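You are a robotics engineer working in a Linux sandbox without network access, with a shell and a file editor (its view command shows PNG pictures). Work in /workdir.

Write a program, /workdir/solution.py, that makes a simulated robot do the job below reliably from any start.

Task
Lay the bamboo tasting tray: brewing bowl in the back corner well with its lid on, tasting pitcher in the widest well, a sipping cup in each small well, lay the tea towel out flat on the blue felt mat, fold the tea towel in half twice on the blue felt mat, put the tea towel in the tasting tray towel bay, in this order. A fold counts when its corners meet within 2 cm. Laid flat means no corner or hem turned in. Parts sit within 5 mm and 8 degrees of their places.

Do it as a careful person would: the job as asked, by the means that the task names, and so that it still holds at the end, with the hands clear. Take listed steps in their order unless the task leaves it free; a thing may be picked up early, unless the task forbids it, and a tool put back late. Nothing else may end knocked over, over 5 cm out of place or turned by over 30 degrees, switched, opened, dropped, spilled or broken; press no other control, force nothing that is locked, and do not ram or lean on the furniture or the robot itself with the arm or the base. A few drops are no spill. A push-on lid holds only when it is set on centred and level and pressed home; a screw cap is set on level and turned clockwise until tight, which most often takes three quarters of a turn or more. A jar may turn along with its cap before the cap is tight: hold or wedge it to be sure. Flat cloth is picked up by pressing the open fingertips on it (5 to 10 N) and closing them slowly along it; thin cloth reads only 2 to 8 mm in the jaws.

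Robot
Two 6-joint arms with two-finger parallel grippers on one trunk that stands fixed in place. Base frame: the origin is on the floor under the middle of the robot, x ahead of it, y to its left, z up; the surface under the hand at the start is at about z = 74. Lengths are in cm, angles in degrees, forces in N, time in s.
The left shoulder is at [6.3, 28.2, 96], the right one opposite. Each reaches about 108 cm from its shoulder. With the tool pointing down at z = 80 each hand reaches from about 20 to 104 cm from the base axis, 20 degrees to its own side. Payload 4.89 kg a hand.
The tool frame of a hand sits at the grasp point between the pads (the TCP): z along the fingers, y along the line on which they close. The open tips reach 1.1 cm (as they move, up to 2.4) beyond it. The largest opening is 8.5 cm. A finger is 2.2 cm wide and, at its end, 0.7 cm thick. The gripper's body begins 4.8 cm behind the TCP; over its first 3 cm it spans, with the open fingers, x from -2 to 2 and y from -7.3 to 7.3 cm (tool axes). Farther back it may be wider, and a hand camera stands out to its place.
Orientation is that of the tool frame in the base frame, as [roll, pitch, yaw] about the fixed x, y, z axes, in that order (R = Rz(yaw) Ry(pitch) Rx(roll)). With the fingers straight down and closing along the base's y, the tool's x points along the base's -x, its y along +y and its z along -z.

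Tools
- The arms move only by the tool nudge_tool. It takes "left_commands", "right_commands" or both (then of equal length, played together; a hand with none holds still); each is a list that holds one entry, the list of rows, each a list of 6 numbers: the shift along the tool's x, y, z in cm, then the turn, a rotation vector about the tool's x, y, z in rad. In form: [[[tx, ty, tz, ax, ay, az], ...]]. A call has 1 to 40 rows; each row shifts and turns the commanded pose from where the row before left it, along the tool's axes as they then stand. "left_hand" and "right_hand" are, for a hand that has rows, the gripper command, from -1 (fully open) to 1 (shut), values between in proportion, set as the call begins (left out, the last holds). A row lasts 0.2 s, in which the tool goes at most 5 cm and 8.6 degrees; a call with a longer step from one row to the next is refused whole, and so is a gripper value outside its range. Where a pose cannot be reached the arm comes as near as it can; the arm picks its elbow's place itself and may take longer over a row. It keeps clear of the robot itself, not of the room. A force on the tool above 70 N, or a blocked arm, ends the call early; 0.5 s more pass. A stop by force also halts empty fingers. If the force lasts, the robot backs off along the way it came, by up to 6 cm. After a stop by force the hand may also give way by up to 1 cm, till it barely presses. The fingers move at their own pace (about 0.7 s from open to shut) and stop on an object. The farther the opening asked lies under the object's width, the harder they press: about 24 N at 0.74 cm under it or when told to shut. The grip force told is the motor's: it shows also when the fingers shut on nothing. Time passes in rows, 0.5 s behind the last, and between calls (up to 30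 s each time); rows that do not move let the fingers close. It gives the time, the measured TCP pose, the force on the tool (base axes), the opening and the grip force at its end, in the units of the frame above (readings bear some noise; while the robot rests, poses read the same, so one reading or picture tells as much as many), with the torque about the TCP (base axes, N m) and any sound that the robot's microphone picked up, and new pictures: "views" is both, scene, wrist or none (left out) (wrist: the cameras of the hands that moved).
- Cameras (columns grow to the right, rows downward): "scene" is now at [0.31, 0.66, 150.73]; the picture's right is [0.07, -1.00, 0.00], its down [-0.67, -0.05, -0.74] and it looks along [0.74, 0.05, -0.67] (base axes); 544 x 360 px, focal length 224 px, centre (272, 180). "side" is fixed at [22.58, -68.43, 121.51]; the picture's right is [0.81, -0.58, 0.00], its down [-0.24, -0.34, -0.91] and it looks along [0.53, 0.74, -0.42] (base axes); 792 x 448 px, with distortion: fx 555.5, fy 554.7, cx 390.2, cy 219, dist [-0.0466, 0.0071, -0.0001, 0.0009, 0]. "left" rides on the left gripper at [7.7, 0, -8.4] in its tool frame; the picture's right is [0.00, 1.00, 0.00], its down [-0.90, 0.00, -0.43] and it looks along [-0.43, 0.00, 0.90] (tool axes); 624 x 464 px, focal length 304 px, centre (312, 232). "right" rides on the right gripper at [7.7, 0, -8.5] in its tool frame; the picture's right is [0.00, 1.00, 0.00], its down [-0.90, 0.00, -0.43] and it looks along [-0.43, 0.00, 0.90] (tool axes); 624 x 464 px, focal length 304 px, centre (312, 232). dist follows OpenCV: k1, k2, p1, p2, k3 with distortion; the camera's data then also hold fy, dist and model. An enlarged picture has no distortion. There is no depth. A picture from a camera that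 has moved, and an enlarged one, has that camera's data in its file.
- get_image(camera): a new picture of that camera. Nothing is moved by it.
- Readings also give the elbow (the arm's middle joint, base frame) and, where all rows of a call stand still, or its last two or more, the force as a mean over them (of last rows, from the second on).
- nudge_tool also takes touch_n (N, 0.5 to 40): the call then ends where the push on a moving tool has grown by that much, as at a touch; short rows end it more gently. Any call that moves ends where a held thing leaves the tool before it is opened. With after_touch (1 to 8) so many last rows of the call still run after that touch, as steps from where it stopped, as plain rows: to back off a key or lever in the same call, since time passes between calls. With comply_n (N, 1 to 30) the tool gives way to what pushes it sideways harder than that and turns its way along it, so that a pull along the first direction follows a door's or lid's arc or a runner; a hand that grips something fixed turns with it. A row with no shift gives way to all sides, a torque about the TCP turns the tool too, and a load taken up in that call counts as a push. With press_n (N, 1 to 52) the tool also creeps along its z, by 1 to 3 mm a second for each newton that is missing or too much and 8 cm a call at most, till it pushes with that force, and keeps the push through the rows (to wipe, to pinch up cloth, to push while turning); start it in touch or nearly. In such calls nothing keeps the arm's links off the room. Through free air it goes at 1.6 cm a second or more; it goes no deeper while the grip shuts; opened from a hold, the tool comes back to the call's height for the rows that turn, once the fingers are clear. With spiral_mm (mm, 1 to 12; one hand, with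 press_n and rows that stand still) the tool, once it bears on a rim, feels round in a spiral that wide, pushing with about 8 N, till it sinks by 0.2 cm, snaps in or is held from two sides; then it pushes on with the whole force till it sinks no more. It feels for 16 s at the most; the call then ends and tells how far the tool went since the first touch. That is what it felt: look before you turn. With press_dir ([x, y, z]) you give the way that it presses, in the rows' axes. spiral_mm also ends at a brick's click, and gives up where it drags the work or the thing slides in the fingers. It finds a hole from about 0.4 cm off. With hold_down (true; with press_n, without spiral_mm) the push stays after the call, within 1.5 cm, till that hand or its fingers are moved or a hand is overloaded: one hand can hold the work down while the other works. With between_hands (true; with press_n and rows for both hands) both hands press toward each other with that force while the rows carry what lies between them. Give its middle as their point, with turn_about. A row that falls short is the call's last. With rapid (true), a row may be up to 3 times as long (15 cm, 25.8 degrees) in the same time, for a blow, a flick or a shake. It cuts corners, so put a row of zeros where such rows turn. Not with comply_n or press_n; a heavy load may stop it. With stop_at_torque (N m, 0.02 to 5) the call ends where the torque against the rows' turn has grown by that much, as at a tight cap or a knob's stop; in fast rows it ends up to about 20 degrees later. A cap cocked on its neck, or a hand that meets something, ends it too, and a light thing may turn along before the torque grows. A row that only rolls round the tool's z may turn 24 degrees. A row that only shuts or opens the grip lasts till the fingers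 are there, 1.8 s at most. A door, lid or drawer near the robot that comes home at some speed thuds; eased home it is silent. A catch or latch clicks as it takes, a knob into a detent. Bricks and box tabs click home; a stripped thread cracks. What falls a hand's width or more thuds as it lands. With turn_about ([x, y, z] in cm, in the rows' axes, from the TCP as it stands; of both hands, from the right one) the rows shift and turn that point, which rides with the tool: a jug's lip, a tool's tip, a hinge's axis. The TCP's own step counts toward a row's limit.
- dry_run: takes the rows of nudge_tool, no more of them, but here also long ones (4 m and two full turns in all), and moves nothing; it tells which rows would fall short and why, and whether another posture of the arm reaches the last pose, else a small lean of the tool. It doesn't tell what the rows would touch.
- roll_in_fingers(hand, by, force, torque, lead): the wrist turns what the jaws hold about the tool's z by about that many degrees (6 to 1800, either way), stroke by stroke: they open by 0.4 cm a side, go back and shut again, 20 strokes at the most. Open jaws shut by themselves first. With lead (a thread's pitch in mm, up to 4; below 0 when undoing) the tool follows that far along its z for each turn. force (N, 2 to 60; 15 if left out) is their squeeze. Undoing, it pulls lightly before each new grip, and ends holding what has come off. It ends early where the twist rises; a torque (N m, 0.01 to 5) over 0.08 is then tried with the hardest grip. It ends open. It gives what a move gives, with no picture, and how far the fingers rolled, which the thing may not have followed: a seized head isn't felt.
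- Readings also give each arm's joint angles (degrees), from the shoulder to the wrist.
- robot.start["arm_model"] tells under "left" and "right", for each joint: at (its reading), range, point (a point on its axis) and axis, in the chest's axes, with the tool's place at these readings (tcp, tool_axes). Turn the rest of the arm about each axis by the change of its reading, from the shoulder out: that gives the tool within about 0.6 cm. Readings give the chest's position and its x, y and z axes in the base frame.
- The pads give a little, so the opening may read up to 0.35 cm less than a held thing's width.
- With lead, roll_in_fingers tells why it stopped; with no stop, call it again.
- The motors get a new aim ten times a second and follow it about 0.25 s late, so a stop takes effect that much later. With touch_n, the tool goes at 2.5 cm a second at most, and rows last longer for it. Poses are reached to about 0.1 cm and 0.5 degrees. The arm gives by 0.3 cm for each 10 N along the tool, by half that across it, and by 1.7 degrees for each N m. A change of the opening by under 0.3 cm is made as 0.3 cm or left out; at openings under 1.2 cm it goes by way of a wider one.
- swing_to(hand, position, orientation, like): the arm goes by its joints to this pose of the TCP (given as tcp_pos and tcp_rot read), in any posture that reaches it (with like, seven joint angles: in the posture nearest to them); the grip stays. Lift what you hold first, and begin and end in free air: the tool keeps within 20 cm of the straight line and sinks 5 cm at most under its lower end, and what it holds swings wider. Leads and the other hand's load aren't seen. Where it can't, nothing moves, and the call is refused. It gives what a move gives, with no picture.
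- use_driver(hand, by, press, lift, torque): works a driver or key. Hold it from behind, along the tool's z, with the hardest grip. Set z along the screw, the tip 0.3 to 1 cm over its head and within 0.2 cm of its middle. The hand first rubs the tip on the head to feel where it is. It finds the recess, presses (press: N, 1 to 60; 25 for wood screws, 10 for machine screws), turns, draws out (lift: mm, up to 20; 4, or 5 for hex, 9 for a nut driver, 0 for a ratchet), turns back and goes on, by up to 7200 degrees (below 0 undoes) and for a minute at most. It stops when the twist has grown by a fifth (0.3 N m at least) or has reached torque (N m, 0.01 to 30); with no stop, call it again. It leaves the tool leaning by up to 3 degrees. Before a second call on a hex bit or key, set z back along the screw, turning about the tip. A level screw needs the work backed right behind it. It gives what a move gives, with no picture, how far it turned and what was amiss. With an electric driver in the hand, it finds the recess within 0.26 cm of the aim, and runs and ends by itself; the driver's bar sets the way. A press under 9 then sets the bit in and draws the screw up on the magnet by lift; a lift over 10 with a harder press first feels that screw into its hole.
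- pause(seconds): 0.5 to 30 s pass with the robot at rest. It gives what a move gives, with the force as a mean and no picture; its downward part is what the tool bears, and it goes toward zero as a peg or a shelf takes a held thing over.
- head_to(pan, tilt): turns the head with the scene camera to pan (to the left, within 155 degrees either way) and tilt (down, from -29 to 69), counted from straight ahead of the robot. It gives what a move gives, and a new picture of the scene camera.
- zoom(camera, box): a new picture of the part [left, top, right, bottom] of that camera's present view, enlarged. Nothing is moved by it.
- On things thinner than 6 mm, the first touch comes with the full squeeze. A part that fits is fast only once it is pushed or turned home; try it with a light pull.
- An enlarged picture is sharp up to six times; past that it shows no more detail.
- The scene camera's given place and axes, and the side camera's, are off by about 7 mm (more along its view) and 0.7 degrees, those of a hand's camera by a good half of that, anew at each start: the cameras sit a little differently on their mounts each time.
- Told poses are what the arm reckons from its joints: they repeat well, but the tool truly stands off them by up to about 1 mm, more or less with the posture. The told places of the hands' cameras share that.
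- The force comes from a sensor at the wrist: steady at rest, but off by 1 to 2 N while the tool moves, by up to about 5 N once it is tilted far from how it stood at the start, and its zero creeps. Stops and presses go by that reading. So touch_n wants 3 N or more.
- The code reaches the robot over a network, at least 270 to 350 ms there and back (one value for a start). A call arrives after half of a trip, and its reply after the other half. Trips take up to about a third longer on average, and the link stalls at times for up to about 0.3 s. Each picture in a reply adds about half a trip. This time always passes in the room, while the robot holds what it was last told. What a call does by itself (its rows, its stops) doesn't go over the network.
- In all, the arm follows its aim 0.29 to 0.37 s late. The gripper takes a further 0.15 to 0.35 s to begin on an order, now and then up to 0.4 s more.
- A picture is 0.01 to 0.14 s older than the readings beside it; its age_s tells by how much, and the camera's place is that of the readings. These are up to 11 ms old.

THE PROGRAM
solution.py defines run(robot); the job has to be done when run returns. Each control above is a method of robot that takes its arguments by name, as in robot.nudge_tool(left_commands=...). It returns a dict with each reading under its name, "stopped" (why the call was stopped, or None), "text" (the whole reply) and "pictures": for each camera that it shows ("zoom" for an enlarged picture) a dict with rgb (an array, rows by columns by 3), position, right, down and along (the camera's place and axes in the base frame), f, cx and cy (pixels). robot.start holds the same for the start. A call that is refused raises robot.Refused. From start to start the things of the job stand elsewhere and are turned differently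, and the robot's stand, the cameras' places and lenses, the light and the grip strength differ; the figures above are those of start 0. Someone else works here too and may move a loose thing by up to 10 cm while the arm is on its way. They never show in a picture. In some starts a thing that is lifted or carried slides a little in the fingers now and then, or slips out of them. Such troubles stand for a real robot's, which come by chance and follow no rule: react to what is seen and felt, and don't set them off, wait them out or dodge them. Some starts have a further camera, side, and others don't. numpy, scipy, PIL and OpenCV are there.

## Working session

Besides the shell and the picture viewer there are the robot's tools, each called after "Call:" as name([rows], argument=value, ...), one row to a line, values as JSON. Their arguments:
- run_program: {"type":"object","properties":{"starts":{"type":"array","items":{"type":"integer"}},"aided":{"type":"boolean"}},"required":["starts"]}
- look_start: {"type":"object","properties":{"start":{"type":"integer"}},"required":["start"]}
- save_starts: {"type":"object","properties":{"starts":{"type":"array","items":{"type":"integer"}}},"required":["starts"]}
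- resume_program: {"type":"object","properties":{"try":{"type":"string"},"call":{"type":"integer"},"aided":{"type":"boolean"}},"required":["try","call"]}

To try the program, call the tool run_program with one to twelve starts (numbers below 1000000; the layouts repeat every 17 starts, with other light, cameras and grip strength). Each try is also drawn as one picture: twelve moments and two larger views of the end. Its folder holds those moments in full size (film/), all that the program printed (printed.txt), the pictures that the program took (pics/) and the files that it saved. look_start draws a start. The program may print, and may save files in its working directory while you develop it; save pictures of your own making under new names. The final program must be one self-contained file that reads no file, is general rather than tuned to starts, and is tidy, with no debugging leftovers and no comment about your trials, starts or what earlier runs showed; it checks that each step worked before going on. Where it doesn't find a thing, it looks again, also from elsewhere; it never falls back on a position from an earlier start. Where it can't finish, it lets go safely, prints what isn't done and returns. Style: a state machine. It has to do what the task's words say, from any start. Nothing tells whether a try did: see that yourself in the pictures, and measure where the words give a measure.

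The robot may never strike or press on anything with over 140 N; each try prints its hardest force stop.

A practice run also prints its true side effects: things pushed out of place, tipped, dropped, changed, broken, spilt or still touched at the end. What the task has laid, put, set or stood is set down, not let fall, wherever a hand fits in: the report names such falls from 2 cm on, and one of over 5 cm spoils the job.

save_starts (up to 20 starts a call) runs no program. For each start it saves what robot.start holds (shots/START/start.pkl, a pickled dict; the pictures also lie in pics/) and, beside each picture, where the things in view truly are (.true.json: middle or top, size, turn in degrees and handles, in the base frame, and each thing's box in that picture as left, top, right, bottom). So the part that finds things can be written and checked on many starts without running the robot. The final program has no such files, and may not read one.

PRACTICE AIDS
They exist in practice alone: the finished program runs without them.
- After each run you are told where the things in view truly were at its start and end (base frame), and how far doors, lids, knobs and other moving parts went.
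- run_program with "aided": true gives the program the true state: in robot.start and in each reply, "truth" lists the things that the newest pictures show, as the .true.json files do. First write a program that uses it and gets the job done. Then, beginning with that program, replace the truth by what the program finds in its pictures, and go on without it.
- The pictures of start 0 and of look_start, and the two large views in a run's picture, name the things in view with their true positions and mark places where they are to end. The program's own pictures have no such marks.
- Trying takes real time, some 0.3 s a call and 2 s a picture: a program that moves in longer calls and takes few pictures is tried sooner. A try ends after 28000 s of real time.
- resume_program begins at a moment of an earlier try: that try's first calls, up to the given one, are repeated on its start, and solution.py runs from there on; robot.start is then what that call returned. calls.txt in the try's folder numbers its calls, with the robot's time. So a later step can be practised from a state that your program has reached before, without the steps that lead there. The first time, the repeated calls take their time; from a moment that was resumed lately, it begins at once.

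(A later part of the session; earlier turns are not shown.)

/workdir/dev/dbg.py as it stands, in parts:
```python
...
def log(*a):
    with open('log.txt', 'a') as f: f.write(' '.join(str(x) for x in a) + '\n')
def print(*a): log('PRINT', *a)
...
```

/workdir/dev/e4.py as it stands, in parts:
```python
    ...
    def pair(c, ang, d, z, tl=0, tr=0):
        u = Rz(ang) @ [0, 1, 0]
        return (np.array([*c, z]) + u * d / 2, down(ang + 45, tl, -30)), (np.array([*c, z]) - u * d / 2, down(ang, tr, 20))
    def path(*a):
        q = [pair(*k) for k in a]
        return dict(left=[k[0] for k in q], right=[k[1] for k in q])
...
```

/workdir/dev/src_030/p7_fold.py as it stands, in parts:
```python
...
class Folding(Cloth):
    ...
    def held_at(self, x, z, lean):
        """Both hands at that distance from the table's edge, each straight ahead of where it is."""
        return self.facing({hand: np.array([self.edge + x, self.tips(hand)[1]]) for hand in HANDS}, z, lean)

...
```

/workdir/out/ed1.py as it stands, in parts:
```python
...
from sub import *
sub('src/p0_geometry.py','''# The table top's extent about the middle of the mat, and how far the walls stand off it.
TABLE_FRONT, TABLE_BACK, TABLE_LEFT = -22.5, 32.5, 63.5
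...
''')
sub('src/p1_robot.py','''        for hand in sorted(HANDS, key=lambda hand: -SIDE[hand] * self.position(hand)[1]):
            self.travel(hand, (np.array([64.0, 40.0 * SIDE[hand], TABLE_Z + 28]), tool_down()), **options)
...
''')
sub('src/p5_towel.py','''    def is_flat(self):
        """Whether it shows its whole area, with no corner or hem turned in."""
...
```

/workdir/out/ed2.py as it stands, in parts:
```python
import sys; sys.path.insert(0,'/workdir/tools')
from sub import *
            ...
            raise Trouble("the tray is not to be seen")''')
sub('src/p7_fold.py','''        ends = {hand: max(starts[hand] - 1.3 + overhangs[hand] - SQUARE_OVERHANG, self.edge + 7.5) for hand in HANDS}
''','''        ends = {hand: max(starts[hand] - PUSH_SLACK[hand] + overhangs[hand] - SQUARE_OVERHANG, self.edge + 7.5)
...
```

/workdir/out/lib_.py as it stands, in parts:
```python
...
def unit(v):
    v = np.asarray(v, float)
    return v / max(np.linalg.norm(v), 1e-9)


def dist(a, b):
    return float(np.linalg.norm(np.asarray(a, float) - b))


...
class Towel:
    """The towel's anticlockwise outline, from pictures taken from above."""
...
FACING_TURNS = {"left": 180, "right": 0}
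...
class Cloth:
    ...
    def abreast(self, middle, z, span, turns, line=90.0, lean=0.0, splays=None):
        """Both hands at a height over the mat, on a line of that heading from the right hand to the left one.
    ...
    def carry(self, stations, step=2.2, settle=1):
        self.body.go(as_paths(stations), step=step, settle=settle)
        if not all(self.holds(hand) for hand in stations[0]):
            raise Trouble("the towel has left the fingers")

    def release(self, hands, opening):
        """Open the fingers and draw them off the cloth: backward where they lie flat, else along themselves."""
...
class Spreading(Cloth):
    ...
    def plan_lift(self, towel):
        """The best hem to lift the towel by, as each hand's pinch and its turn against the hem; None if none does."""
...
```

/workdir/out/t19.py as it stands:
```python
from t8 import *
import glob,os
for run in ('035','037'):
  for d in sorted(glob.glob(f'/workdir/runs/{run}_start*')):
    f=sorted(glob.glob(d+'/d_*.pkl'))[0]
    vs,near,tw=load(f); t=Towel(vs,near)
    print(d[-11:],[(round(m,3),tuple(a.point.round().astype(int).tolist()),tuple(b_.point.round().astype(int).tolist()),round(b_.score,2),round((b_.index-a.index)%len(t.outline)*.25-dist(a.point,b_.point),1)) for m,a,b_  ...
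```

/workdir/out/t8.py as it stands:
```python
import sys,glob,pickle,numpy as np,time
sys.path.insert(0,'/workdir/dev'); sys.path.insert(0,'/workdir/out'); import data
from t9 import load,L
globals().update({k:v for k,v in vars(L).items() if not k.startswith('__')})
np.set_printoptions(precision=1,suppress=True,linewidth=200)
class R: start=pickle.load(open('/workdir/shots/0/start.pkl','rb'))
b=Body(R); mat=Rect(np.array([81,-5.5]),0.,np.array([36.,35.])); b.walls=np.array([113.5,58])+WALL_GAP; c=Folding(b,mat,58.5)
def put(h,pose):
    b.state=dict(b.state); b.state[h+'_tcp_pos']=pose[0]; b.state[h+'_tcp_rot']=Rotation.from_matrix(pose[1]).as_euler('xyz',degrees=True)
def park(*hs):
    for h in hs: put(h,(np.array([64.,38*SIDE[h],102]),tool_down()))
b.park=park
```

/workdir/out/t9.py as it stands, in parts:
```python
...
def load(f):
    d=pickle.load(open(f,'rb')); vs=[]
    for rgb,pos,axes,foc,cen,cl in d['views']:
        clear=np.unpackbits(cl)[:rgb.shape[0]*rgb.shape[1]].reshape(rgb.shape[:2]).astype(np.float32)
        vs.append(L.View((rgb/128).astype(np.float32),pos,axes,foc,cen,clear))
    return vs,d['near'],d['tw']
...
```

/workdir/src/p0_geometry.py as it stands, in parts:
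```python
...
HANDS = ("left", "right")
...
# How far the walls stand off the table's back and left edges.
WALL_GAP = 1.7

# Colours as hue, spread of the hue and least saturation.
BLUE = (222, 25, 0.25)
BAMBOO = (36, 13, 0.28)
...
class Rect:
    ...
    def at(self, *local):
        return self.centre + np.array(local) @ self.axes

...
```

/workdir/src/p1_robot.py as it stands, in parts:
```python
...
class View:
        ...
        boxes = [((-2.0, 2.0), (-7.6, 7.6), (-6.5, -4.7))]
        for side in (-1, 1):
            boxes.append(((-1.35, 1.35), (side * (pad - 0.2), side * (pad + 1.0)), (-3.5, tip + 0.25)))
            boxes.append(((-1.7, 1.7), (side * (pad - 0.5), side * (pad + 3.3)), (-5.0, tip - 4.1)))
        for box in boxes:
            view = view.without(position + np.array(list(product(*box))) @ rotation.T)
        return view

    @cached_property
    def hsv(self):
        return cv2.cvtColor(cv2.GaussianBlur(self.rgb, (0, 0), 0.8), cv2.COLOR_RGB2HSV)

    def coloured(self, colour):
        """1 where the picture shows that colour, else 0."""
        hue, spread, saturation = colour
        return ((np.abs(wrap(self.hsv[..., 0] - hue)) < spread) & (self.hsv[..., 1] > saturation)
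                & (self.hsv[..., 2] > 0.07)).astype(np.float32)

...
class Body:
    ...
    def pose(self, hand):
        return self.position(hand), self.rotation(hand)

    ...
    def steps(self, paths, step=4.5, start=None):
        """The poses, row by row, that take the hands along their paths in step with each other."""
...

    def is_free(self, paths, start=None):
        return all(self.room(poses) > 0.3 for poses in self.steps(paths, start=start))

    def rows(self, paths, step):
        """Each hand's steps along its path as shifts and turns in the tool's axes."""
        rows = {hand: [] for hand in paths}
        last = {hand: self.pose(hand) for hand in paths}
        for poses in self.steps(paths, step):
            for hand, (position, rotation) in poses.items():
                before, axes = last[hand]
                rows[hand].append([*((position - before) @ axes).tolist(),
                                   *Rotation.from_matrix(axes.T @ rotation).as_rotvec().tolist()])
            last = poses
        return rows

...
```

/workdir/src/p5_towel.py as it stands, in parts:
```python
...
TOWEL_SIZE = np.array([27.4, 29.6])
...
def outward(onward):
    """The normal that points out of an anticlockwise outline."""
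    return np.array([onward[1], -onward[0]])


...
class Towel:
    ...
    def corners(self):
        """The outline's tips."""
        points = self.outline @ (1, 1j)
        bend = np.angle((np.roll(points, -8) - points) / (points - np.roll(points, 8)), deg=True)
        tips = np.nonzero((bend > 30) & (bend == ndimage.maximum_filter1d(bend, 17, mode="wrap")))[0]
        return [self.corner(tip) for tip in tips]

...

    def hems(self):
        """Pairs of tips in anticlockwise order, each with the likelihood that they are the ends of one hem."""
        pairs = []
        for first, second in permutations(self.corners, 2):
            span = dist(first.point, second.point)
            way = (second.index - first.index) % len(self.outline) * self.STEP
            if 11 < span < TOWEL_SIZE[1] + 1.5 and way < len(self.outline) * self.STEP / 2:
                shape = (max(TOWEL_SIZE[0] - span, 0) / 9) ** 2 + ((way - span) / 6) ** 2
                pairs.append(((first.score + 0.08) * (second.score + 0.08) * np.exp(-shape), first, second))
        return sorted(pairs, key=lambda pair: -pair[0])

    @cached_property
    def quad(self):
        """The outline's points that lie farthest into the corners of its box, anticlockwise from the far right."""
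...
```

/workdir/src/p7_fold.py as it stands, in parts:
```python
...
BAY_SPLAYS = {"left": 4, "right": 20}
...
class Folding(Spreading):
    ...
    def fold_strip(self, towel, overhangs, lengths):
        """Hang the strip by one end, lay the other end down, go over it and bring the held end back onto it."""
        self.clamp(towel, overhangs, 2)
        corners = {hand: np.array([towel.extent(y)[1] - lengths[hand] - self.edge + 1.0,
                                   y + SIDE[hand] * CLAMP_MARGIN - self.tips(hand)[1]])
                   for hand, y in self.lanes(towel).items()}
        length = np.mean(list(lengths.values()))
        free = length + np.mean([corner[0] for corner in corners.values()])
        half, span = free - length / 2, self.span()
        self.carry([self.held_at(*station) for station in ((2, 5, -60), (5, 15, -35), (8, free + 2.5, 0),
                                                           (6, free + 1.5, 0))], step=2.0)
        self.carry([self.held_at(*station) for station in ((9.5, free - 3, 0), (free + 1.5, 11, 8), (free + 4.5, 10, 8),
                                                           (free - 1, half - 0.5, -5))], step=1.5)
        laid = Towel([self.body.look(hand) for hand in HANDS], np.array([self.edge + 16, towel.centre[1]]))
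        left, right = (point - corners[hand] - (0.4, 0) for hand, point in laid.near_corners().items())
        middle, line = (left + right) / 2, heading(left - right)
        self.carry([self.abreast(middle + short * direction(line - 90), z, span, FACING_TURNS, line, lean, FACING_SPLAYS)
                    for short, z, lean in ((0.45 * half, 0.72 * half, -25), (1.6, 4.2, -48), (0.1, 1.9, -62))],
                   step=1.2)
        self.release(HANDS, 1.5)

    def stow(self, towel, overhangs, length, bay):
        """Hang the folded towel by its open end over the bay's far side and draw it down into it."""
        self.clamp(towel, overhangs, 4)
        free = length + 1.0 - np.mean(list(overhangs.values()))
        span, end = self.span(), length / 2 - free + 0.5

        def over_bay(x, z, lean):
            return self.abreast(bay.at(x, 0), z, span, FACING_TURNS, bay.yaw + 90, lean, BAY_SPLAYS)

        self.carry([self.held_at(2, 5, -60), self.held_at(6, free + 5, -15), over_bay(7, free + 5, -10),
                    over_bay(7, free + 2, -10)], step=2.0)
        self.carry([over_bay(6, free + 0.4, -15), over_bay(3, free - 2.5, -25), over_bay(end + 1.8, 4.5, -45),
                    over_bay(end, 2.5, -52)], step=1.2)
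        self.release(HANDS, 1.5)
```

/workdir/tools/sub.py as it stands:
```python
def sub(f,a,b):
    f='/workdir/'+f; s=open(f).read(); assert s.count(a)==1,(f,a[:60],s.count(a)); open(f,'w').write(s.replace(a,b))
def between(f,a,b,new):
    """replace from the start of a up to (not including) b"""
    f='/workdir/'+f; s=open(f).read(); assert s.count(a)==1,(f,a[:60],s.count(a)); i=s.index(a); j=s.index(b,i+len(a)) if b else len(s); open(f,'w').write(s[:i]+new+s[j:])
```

View /workdir/out/m.png

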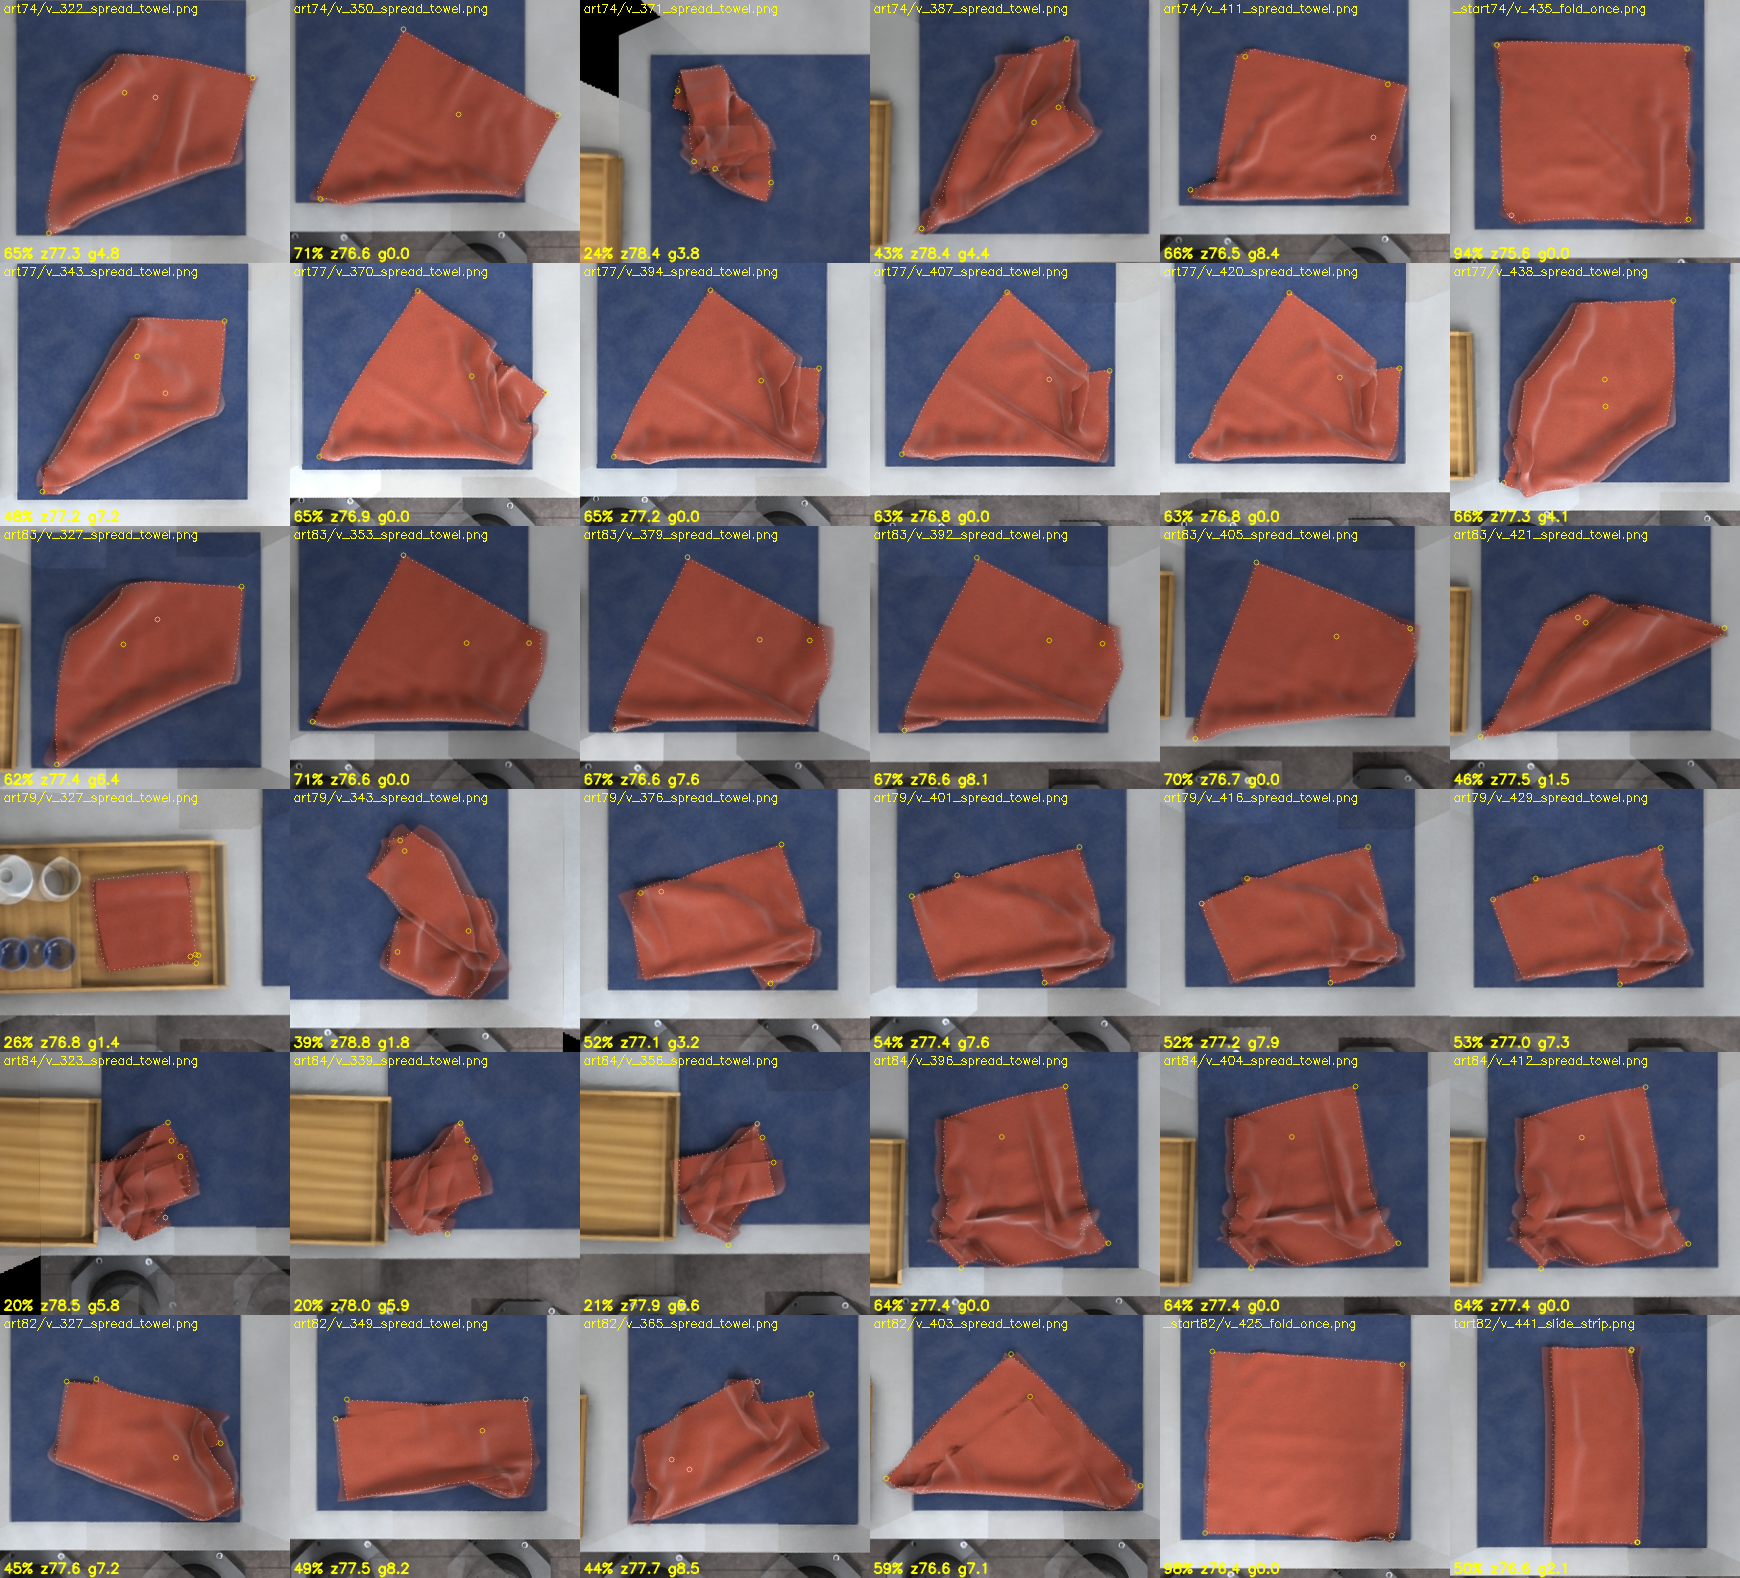

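```bash
cd /workdir && cat > out/t20.py <<'E'
from t8 import *
import glob,os
def show(f):
    vs,near,tw=load(f); t=Towel(vs,near); O=np.array(tw['own_corners'])[:,:2]
    def name(p):
        d=np.linalg.norm(O-p,axis=1); return 'c%d'%d.argmin() if d.min()<1.8 else 'x'
    print(f.split('runs/')[1][:22],'tips',' '.join('%s(%d,%d)s%.2f'%(name(k.point),*k.point,k.score) for k in t.corners))
    H=t.hems; out=[]
    for m,a,b_ in H()[:4]:
        t.hems=lambda: [(m,a,b_)]; p=c.plan_lift(t)
        fl=None if p is None else dist(p[0]['left'].point,a.point)>5
        out.append('%s-%s m%.3f sp%.0f w%.1f %s'%(name(a.point),name(b_.point),m,dist(a.point,b_.point),(b_.index-a.index)%len(t.outline)*.25-dist(a.point,b_.point),'NO' if p is None else 'flip' if fl else 'ok'))
    print('     ',' | '.join(out))
for s,ns in ((74,(322,350,411)),(77,(343,370,394)),(83,(327,353,379)),(84,(396,)),(82,(403,))):
    for n in ns: show(glob.glob(f'/workdir/runs/037_start{s}/d_{n}*')[0])
E
cd out; time python3 t20.py
```

```text
037_start74/d_322_spre tips c1(87,-24)s0.77 x(90,-4)s0.01 c3(63,6)s0.06 x(74,-20)s0.13
      c1-x m0.040 sp20 w0.3 flip | c3-x m0.029 sp29 w0.6 ok | x-c1 m0.017 sp14 w0.1 NO | x-c3 m0.012 sp29 w1.3 ok
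037_start74/d_350_spre tips c1(76,-27)s0.64 c0(89,-4)s0.94 c3(63,8)s0.27 x(62,4)s0.00 x(64,-21)s0.25
      c1-c0 m0.735 sp27 w0.1 NO | c0-c3 m0.355 sp29 w-0.1 ok | c3-x m0.114 sp31 w-0.2 ok | c0-x m0.046 sp28 w4.6 ok
037_start74/d_411_spre tips x(81,-22)s0.47 c1(85,3)s0.28 c0(64,9)s0.00 x(65,-20)s0.12
      x-c1 m0.191 sp26 w0.6 flip | x-x m0.023 sp16 w0.1 NO | c1-c0 m0.019 sp22 w1.6 flip | c0-x m0.015 sp30 w0.6 ok
037_start77/d_343_spre tips c1(90,-19)s0.88 x(90,-6)s0.01 x(67,7)s0.00 c3(64,7)s0.00 x(76,-18)s0.20
      x-c1 m0.029 sp14 w0.3 NO | c3-x m0.023 sp29 w0.2 ok | x-x m0.011 sp27 w5.3 ok | x-x m0.008 sp27 w0.3 flip
037_start77/d_370_spre tips c1(74,-24)s0.20 x(77,-21)s0.00 c0(90,-5)s0.84 c3(65,8)s0.00 x(64,-21)s0.30 x(68,-22)s0.00
      c1-c0 m0.220 sp25 w1.5 NO | c0-c3 m0.074 sp29 w0.4 flip | x-c0 m0.060 sp30 w8.0 NO | x-c0 m0.035 sp20 w1.5 NO
037_start77/d_394_spre tips c1(77,-21)s0.08 x(80,-17)s0.00 c0(90,-5)s0.89 c3(64,8)s0.08 x(63,4)s0.00 x(64,-20)s0.14
      c0-c3 m0.157 sp29 w0.3 flip | x-c0 m0.106 sp30 w5.1 NO | c1-c0 m0.085 sp21 w0.8 NO | c3-x m0.036 sp30 w0.4 ok
037_start83/d_327_spre tips c1(90,-20)s0.88 x(90,-2)s0.00 x(83,5)s0.01 c3(63,7)s0.02 x(76,-18)s0.13
      c1-x m0.074 sp27 w2.1 flip | c1-x m0.026 sp18 w0.2 flip | x-c1 m0.023 sp14 w0.1 NO | c3-x m0.020 sp30 w-0.1 ok
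037_start83/d_353_spre tips x(77,-24)s0.09 c0(89,-4)s0.89 c3(64,9)s0.05 x(64,-20)s0.19
      x-c0 m0.138 sp24 w0.1 NO | c0-c3 m0.125 sp29 w-0.1 flip | c3-x m0.035 sp30 w0.3 ok | x-c0 m0.032 sp31 w8.7 NO
037_start83/d_379_spre tips x(71,-24)s0.00 x(78,-23)s0.04 c0(89,-3)s0.91 c3(63,7)s0.01 x(64,-21)s0.25
      x-c0 m0.099 sp23 w0.1 NO | c0-c3 m0.089 sp28 w0.1 ok | x-c0 m0.070 sp28 w2.3 NO | x-c0 m0.059 sp31 w7.9 NO
037_start84/d_396_spre tips x(69,-15)s0.00 x(71,-15)s0.00 c1(90,-11)s0.88 x(85,6)s0.14 x(69,7)s0.00 x(66,7)s0.00 c3(63,4)s0.00 c0(66,-17)s0.01
      c1-x m0.086 sp19 w-0.1 flip | x-c1 m0.039 sp20 w0.1 NO | c0-c1 m0.032 sp24 w5.5 ok | x-c1 m0.024 sp21 w4.9 NO
037_start82/d_403_spre tips c0(86,-2)s0.67 c1(67,15)s0.00 x(63,-18)s0.01 c3(66,-21)s0.04
      c3-c0 m0.086 sp28 w0.3 flip | c0-c1 m0.059 sp26 w0.1 flip | x-c0 m0.033 sp28 w5.0 flip
real	0m13.773s
user	0m12.599s
sys	0m1.107s
```

```bash
cd /workdir && python3 - <<'E'
import re,glob,numpy as np,ast
for s in range(12):
    out=[]
    for l in open(f'/workdir/runs/032_start{s}/log.txt'):
        l=l.replace('np.float64','')
        if l.startswith('SPAN'): out.append(l[5:9])
        if l.startswith('LAID'):
            O=np.array(ast.literal_eval(l[l.index('[['):l.index(']]')+2])); d=lambda a,b:np.linalg.norm(O[a,:2]-O[b,:2])
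            out.append('%s far%.1f near%.1f R%.1f L%.1f|'%(l.split()[1],d(0,1),d(2,3),d(1,2),d(0,3)))
    print(s,*out)
E
for s in 73 78; do grep LOOK runs/037_start$s/log.txt | sed -n 2p | sed 's/np.float64//g' | grep -o '\[\[.*'; done
```

```text
0 18.7 A far27.5 near23.8 R29.4 L27.0| P far27.6 near23.9 R29.5 L27.0| M far27.4 near24.3 R29.4 L27.0| B far25.3 near23.8 R29.1 L27.1| E far27.5 near24.2 R29.5 L27.1|
1 19.7 P far27.5 near25.3 R29.3 L26.9| M far27.5 near25.3 R29.3 L26.8| B far27.4 near25.7 R29.3 L26.9| E far27.5 near25.3 R29.5 L26.9| A far27.5 near25.7 R29.2 L27.0|
2 18.7 M far27.5 near24.2 R29.5 L27.4| B far24.0 near22.0 R28.8 L27.5| E far27.8 near24.4 R29.6 L27.4| A far27.8 near24.5 R29.3 L27.5| P far27.8 near24.8 R29.4 L27.6|
3 19.1 B far25.1 near26.0 R29.3 L24.1| E far27.3 near25.8 R29.6 L28.1| A far27.5 near26.2 R29.0 L28.2| P far27.7 near26.1 R29.1 L28.4| M far22.2 near20.6 R29.6 L28.3|
4 19.9 E far27.1 near25.8 R29.5 L26.8| A far27.3 near26.3 R29.0 L26.7| P far27.4 near26.2 R28.8 L26.8| M far27.4 near26.3 R28.8 L26.8| B far27.4 near26.3 R28.8 L26.8|
5 20.0 A far25.9 near25.1 R25.7 L26.8| M far27.4 near25.4 R26.9 L26.8| E far27.4 near25.5 R26.8 L26.8| P far27.6 near25.1 R29.4 L26.8| B far27.4 near25.3 R29.5 L26.9|
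6 18.5 P far27.3 near23.3 R29.2 L27.1| B far27.1 near23.4 R29.1 L27.0| A far27.7 near23.5 R29.1 L27.1| M far27.5 near23.4 R29.1 L27.2| E far27.6 near23.1 R29.4 L27.2|
7 19.2 M far27.6 near25.3 R29.4 L26.8| E far27.5 near26.0 R27.2 L26.9| P far27.6 near25.7 R29.2 L26.9| B far26.0 near26.1 R28.9 L27.0| A far27.7 near26.3 R29.1 L27.0|
8 19.1 B far26.0 near25.7 R28.6 L26.6| A far27.5 near25.8 R29.4 L28.1| M far27.6 near25.7 R29.5 L28.1| E far27.5 near25.7 R29.4 L28.3| P far27.3 near26.1 R29.4 L28.3|
9 19.6 E far27.5 near25.6 R29.6 L26.7| P far27.6 near25.7 R29.3 L26.9| B far27.1 near25.8 R29.1 L26.9| A far27.5 near25.8 R29.2 L26.9| M far27.5 near25.7 R29.2 L26.9|
10 19.2 A far27.4 near25.8 R29.4 L26.6| B far27.4 near26.0 R29.4 L25.7| P far27.6 near26.2 R29.3 L26.7| E far27.5 near26.1 R29.4 L26.6| M far27.7 near25.9 R29.2 L26.8|
11 19.3 P far27.3 near26.4 R29.1 L28.1| E far27.5 near26.6 R29.3 L28.3| M far27.6 near26.6 R28.8 L28.3| A far27.5 near26.7 R28.8 L28.3| B far26.5 near26.5 R28.9 L28.4|
[[93.6, 8.8, 74.5], [95.1, -18.8, 74.5], [66.9, -15.2, 74.5], [64.3, 6.5, 74.6]]
[[94.7, 7.0, 74.5], [94.6, -15.3, 74.5], [66.3, -15.3, 74.5], [65.0, 6.2, 74.5]]
```

```bash
cd /workdir && cat > out/ed.py <<'E'
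import sys; sys.path.insert(0,'/workdir/tools')
from sub import *
f='src/p5_towel.py'
between(f,'''    def hems(self):''','''    @cached_property
    def quad''','''    def hems(self):
        """Pairs of tips in anticlockwise order, each with the likelihood that they are the ends of one hem."""
        pairs, count = [], len(self.outline)
        for first, second in permutations(self.corners, 2):
            span, way = dist(first.point, second.point), (second.index - first.index) % count
            if 11 < span < TOWEL_SIZE[1] + 1.5 and way < count / 2:
                kinks = sum(5 < (tip.index - first.index) % count * self.STEP < way * self.STEP - 5
                            for tip in self.corners)
                shape = (max(TOWEL_SIZE[0] - span, 0) / 9) ** 2 + ((way * self.STEP - span) / 6) ** 2 + kinks
                pairs.append(((first.score + 0.08) * (second.score + 0.08) * np.exp(-shape), first, second))
        return sorted(pairs, key=lambda pair: -pair[0])

''')
f='src/p1_robot.py'
between(f,'''    def is_free(self''','''    def rows(self''','''    def is_free(self, paths, start=None):
        """Whether the paths keep clear; from a tight spot they may lead out, but no further in."""
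        before = self.room(start or {hand: self.pose(hand) for hand in paths})
        for poses in self.steps(paths, start=start):
            room = self.room(poses)
            if room < min(LEAST_ROOM, before - 0.02):
                return False
            before = room
        return before >= LEAST_ROOM

''')
f='src/p0_geometry.py'
sub(f,'''WALL_GAP = 1.7
''','''WALL_GAP = 1.7
# The clearance that the arms keep from the walls and from each other.
LEAST_ROOM = 0.3
''')
f='src/p7_fold.py'
sub(f,'point - corners[hand] - (0.4, 0) for','point - corners[hand] for')
between(f,'''        span, end = self.span(), length / 2 - free + 0.5''',None,'''        span, end = self.span(), length / 2 - free + 0.7

        def over_bay(x, z, lean):
            return self.abreast(bay.at(x, 0.7), z, span, FACING_TURNS, bay.yaw + 90, lean, BAY_SPLAYS)

        self.carry([self.held_at(2, 5, -60), self.held_at(6, free + 5, -15), over_bay(10, free + 5, -10),
                    over_bay(10, free + 2, -10)], step=2.0)
        self.carry([over_bay(9, free + 0.4, -15), over_bay(5.2, free - 2.5, -25), over_bay(end + 2.7, 4.0, -45),
                    over_bay(end, 2.4, -52)], step=1.2)
        self.release(HANDS, 1.5)
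''')
E
python3 out/ed.py; cd out; python3 t19.py | cut -c1-110 | awk 'NR%2'; grep -n "room(" ../src/*.py
```

```text
/035_start0 [((0.166),(67,-22),(73,-43),(0.33),(1.4)),((0.021),(87,-37),(67,-22),(0.57),(3.9)),((0.008),(73,-4
035_start10 [((0.017),(87,-37),(67,-22),(0.48),(4.4)),((0.015),(67,-22),(73,-43),(0.35),(3.4)),((0.009),(73,-4
/035_start2 [((0.014),(87,-37),(67,-22),(0.5),(4.7)),((0.011),(67,-22),(73,-43),(0.28),(4.3)),((0.007),(73,-43
/035_start4 [((0.013),(86,-37),(67,-22),(0.57),(5.4)),((0.012),(67,-22),(73,-42),(0.26),(3.9)),((0.007),(85,-2
/035_start6 [((0.012),(67,-22),(73,-43),(0.32),(4.2)),((0.01),(86,-37),(67,-22),(0.49),(5.1)),((0.006),(84,-28
/035_start8 [((0.02),(87,-37),(67,-22),(0.68),(4.4)),((0.014),(67,-22),(73,-43),(0.3),(4.5)),((0.007),(84,-28)
037_start73 [((0.031),(67,-22),(73,-42),(0.25),(4.1)),((0.013),(86,-37),(67,-22),(0.57),(5.1)),((0.007),(85,-2
037_start75 [((0.041),(67,-22),(73,-43),(0.32),(4.1)),((0.017),(87,-37),(67,-22),(0.59),(4.3)),((0.007),(84,-2
037_start77 [((0.015),(87,-37),(67,-22),(0.61),(4.9)),((0.01),(67,-22),(73,-42),(0.26),(4.8)),((0.007),(84,-28
037_start79 [((0.015),(67,-22),(73,-43),(0.29),(3.6)),((0.015),(86,-37),(67,-22),(0.57),(4.9)),((0.006),(73,-4
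037_start81 [((0.025),(67,-22),(73,-42),(0.25),(5.0)),((0.017),(87,-37),(67,-22),(0.6),(4.7)),((0.007),(85,-28
037_start83 [((0.019),(87,-37),(67,-22),(0.54),(4.2)),((0.015),(67,-22),(73,-43),(0.34),(3.9)),((0.009),(73,-4
../src/p1_robot.py:190:    def room(self, poses):
../src/p1_robot.py:214:        before = self.room(start or {hand: self.pose(hand) for hand in paths})
../src/p1_robot.py:216:            room = self.room(poses)
../src/p4_serve.py:44:        arm_room = min(self.body.room({"left": raised(pose, by)}) for by in (0.0, HOVER))
```

```bash
cd /workdir && cat > out/ed.py <<'E'
import sys; sys.path.insert(0,'/workdir/tools')
from sub import *
f='src/p5_towel.py'
between(f,'''        pairs, count = [], len(self.outline)''','''        return sorted(pairs''','''        pairs = []
        for first, second in permutations(self.corners, 2):
            span = dist(first.point, second.point)
            way = np.roll(self.outline, -first.index, 0)[:(second.index - first.index) % len(self.outline)]
            if 11 < span < TOWEL_SIZE[1] + 1.5 and len(way) < len(self.outline) / 2:
                bow = np.abs((way - first.point) @ outward(unit(second.point - first.point))).mean()
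                shape = (max(TOWEL_SIZE[0] - span, 0) / 9) ** 2 + (bow / 2) ** 2
                pairs.append(((first.score + 0.08) * (second.score + 0.08) * np.exp(-shape), first, second))
''')
E
python3 out/ed.py; cd out; python3 t19.py | cut -c1-140 | awk 'NR%2'; python3 t20.py | grep -v tips
```

```text
/035_start0 [((0.05),(67,-22),(73,-43),(0.33),(1.4)),((0.017),(73,-43),(87,-37),(0.33),(1.5)),((0.012),(84,-28),(67,-22),(0.57),(1.2))]
035_start10 [((0.045),(67,-22),(73,-43),(0.35),(3.4)),((0.019),(73,-43),(87,-37),(0.35),(1.6)),((0.009),(84,-29),(67,-22),(0.48),(1.8))]
/035_start2 [((0.042),(67,-22),(73,-43),(0.28),(4.3)),((0.013),(73,-43),(87,-37),(0.29),(1.2)),((0.01),(84,-28),(67,-22),(0.5),(1.7))]
/035_start4 [((0.041),(67,-22),(73,-42),(0.26),(3.9)),((0.012),(85,-28),(67,-22),(0.57),(1.6)),((0.011),(73,-42),(86,-37),(0.32),(1.9))]
/035_start6 [((0.049),(67,-22),(73,-43),(0.32),(4.2)),((0.012),(73,-43),(86,-37),(0.24),(1.8)),((0.011),(84,-28),(67,-22),(0.49),(1.5))]
/035_start8 [((0.062),(67,-22),(73,-43),(0.3),(4.5)),((0.014),(73,-43),(87,-37),(0.3),(1.3)),((0.014),(84,-28),(67,-22),(0.68),(1.5))]
037_start73 [((0.035),(67,-22),(73,-42),(0.25),(4.1)),((0.012),(85,-28),(67,-22),(0.57),(1.3)),((0.009),(73,-42),(86,-37),(0.27),(2.3))]
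037_start75 [((0.061),(67,-22),(73,-43),(0.32),(4.1)),((0.013),(73,-43),(87,-37),(0.27),(1.2)),((0.012),(84,-28),(67,-22),(0.59),(1.5))]
037_start77 [((0.044),(67,-22),(73,-42),(0.26),(4.8)),((0.013),(84,-28),(67,-22),(0.61),(1.6)),((0.011),(73,-42),(87,-37),(0.28),(1.4))]
037_start79 [((0.056),(67,-22),(73,-43),(0.29),(3.6)),((0.012),(73,-43),(86,-37),(0.28),(1.0)),((0.012),(84,-28),(67,-22),(0.57),(1.8))]
037_start81 [((0.045),(67,-22),(73,-42),(0.25),(5.0)),((0.013),(73,-42),(87,-37),(0.3),(1.5)),((0.013),(85,-28),(67,-22),(0.6),(1.6))]
037_start83 [((0.051),(67,-22),(73,-43),(0.34),(3.9)),((0.017),(73,-43),(87,-37),(0.33),(1.4)),((0.011),(84,-28),(67,-22),(0.54),(1.5))]
      c1-x m0.039 sp20 w0.3 flip | c3-x m0.025 sp29 w0.6 ok | x-c1 m0.017 sp14 w0.1 ok | x-c3 m0.003 sp29 w1.3 ok
      c1-c0 m0.734 sp27 w0.1 NO | c0-c3 m0.346 sp29 w-0.1 ok | c3-x m0.110 sp31 w-0.2 ok | x-x m0.023 sp27 w-0.3 ok
      x-c1 m0.164 sp26 w0.6 flip | x-x m0.021 sp16 w0.1 ok | c0-x m0.014 sp30 w0.6 ok | c1-c0 m0.014 sp22 w1.6 flip
      x-c1 m0.029 sp14 w0.3 ok | c3-x m0.021 sp29 w0.2 ok | x-x m0.015 sp27 w5.3 ok | x-x m0.008 sp27 w0.3 flip
      c1-c0 m0.229 sp25 w1.5 NO | c0-c3 m0.065 sp29 w0.4 flip | x-c0 m0.036 sp20 w1.5 NO | c3-x m0.029 sp30 w0.3 ok
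      c0-c3 m0.135 sp29 w0.3 flip | c1-c0 m0.085 sp21 w0.8 NO | c3-x m0.035 sp30 w0.4 ok | x-x m0.015 sp25 w0.0 ok
      c1-x m0.024 sp18 w0.2 flip | x-c1 m0.023 sp14 w0.1 ok | c3-x m0.017 sp30 w-0.1 ok | c1-x m0.016 sp27 w2.1 flip
      x-c0 m0.138 sp24 w0.1 NO | c0-c3 m0.124 sp29 w-0.1 flip | c3-x m0.034 sp30 w0.3 ok | x-x m0.004 sp14 w0.9 NO
      x-c0 m0.099 sp23 w0.1 NO | c0-c3 m0.080 sp28 w0.1 ok | c3-x m0.025 sp29 w0.2 ok | x-c0 m0.020 sp28 w2.3 NO
      c1-x m0.084 sp19 w-0.1 flip | c0-c1 m0.053 sp24 w5.5 ok | x-c1 m0.044 sp21 w4.9 flip | x-c1 m0.038 sp20 w0.1 flip
      c3-c0 m0.079 sp28 w0.3 flip | c0-c1 m0.055 sp26 w0.1 flip | x-c0 m0.008 sp28 w5.0 flip
```

```bash
cd /workdir && for s in 77 83 79 84 81; do grep -B6 "did not catch the towel" runs/037_start$s/log.txt | grep -E "press_n|n=2 \]" | tail -3 | sed 's/t=[0-9.]* [0-9]*s//' | cut -c1-190; echo; done
```

```text
  [413  n=4 {'press_n': 7.0}] r [66.7, 6.8, 76.9] F[-0.2, -1.7, 8.3] w=3.46 g=1.2 
  [414  n=2 {'press_n': 7.0}] r [66.7, 6.85, 76.98] F[-0.6, -2.1, 7.8] w=0.0 g=19.8 
  [415  n=2 ] r [66.68, 6.85, 77.2] F[0.8, -0.6, -0.8] w=0.0 g=19.7 stopped in row 2 (right hand): the held thing left the tool; the commanded pose is now the

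  [398  n=4 {'press_n': 7.0}] r [65.33, 6.33, 76.87] F[-2.1, 0.6, 7.9] w=3.45 g=0.0 
  [399  n=2 {'press_n': 7.0}] r [65.44, 6.37, 76.98] F[1.0, 1.1, 7.1] w=0.0 g=35.0 
  [400  n=2 ] r [65.35, 6.28, 77.24] F[0.1, 0.2, -0.4] w=0.0 g=34.9 

  [422  n=4 {'press_n': 7.0}] r [81.78, -14.27, 76.8] F[-1.3, 0.4, 8.2] w=3.41 g=0.6 
  [423  n=2 {'press_n': 7.0}] r [81.82, -14.27, 76.89] F[1.4, 0.5, 6.2] w=0.0 g=16.8 
  [424  n=2 ] r [81.75, -14.25, 77.17] F[0.6, 0.5, 0.4] w=0.0 g=16.8 stopped in row 2 (right hand): the held thing left the tool; the commanded pose is now the

  [345  n=4 {'press_n': 7.0}] l [69.01, 10.43, 78.32] F[-1.0, 0.0, 6.5] w=4.2 g=1.1 r [77.39, 1.31, 76.96] F[-1.3, -0.9, 7.9] w=4.23 g=1.8 
  [346  n=2 {'press_n': 7.0}] l [68.98, 10.45, 77.24] F[-0.9, 0.6, 6.8] w=0.0 g=23.8 r [77.46, 1.23, 77.05] F[2.1, -0.5, 5.7] w=0.2 g=29.8 
  [347  n=2 ] l [68.98, 10.44, 77.47] F[0.2, 0.4, 0.3] w=0.0 g=24.1 r [77.35, 1.24, 77.14] F[0.9, 0.2, -0.2] w=0.2 g=30.1 

  [182  n=4 {'press_n': 7.0}] l [68.65, -23.2, 76.64] F[-0.2, 0.6, 8.5] w=3.63 g=1.0 r [85.62, -35.34, 76.87] F[-0.4, -0.1, 6.1] w=3.63 g=0.7 
  [183  n=2 {'press_n': 7.0}] l [68.7, -23.29, 76.77] F[1.3, -0.2, 5.0] w=0.2 g=32.3 r [85.52, -35.34, 76.57] F[-1.2, -0.5, 6.6] w=0.0 g=25.8 
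  [184  n=2 ] l [68.68, -23.25, 77.14] F[0.0, -1.0, -0.5] w=0.16 g=31.5 r [85.5, -35.32, 76.86] F[-0.4, -0.4, 0.1] w=0.0 g=25.3 
```

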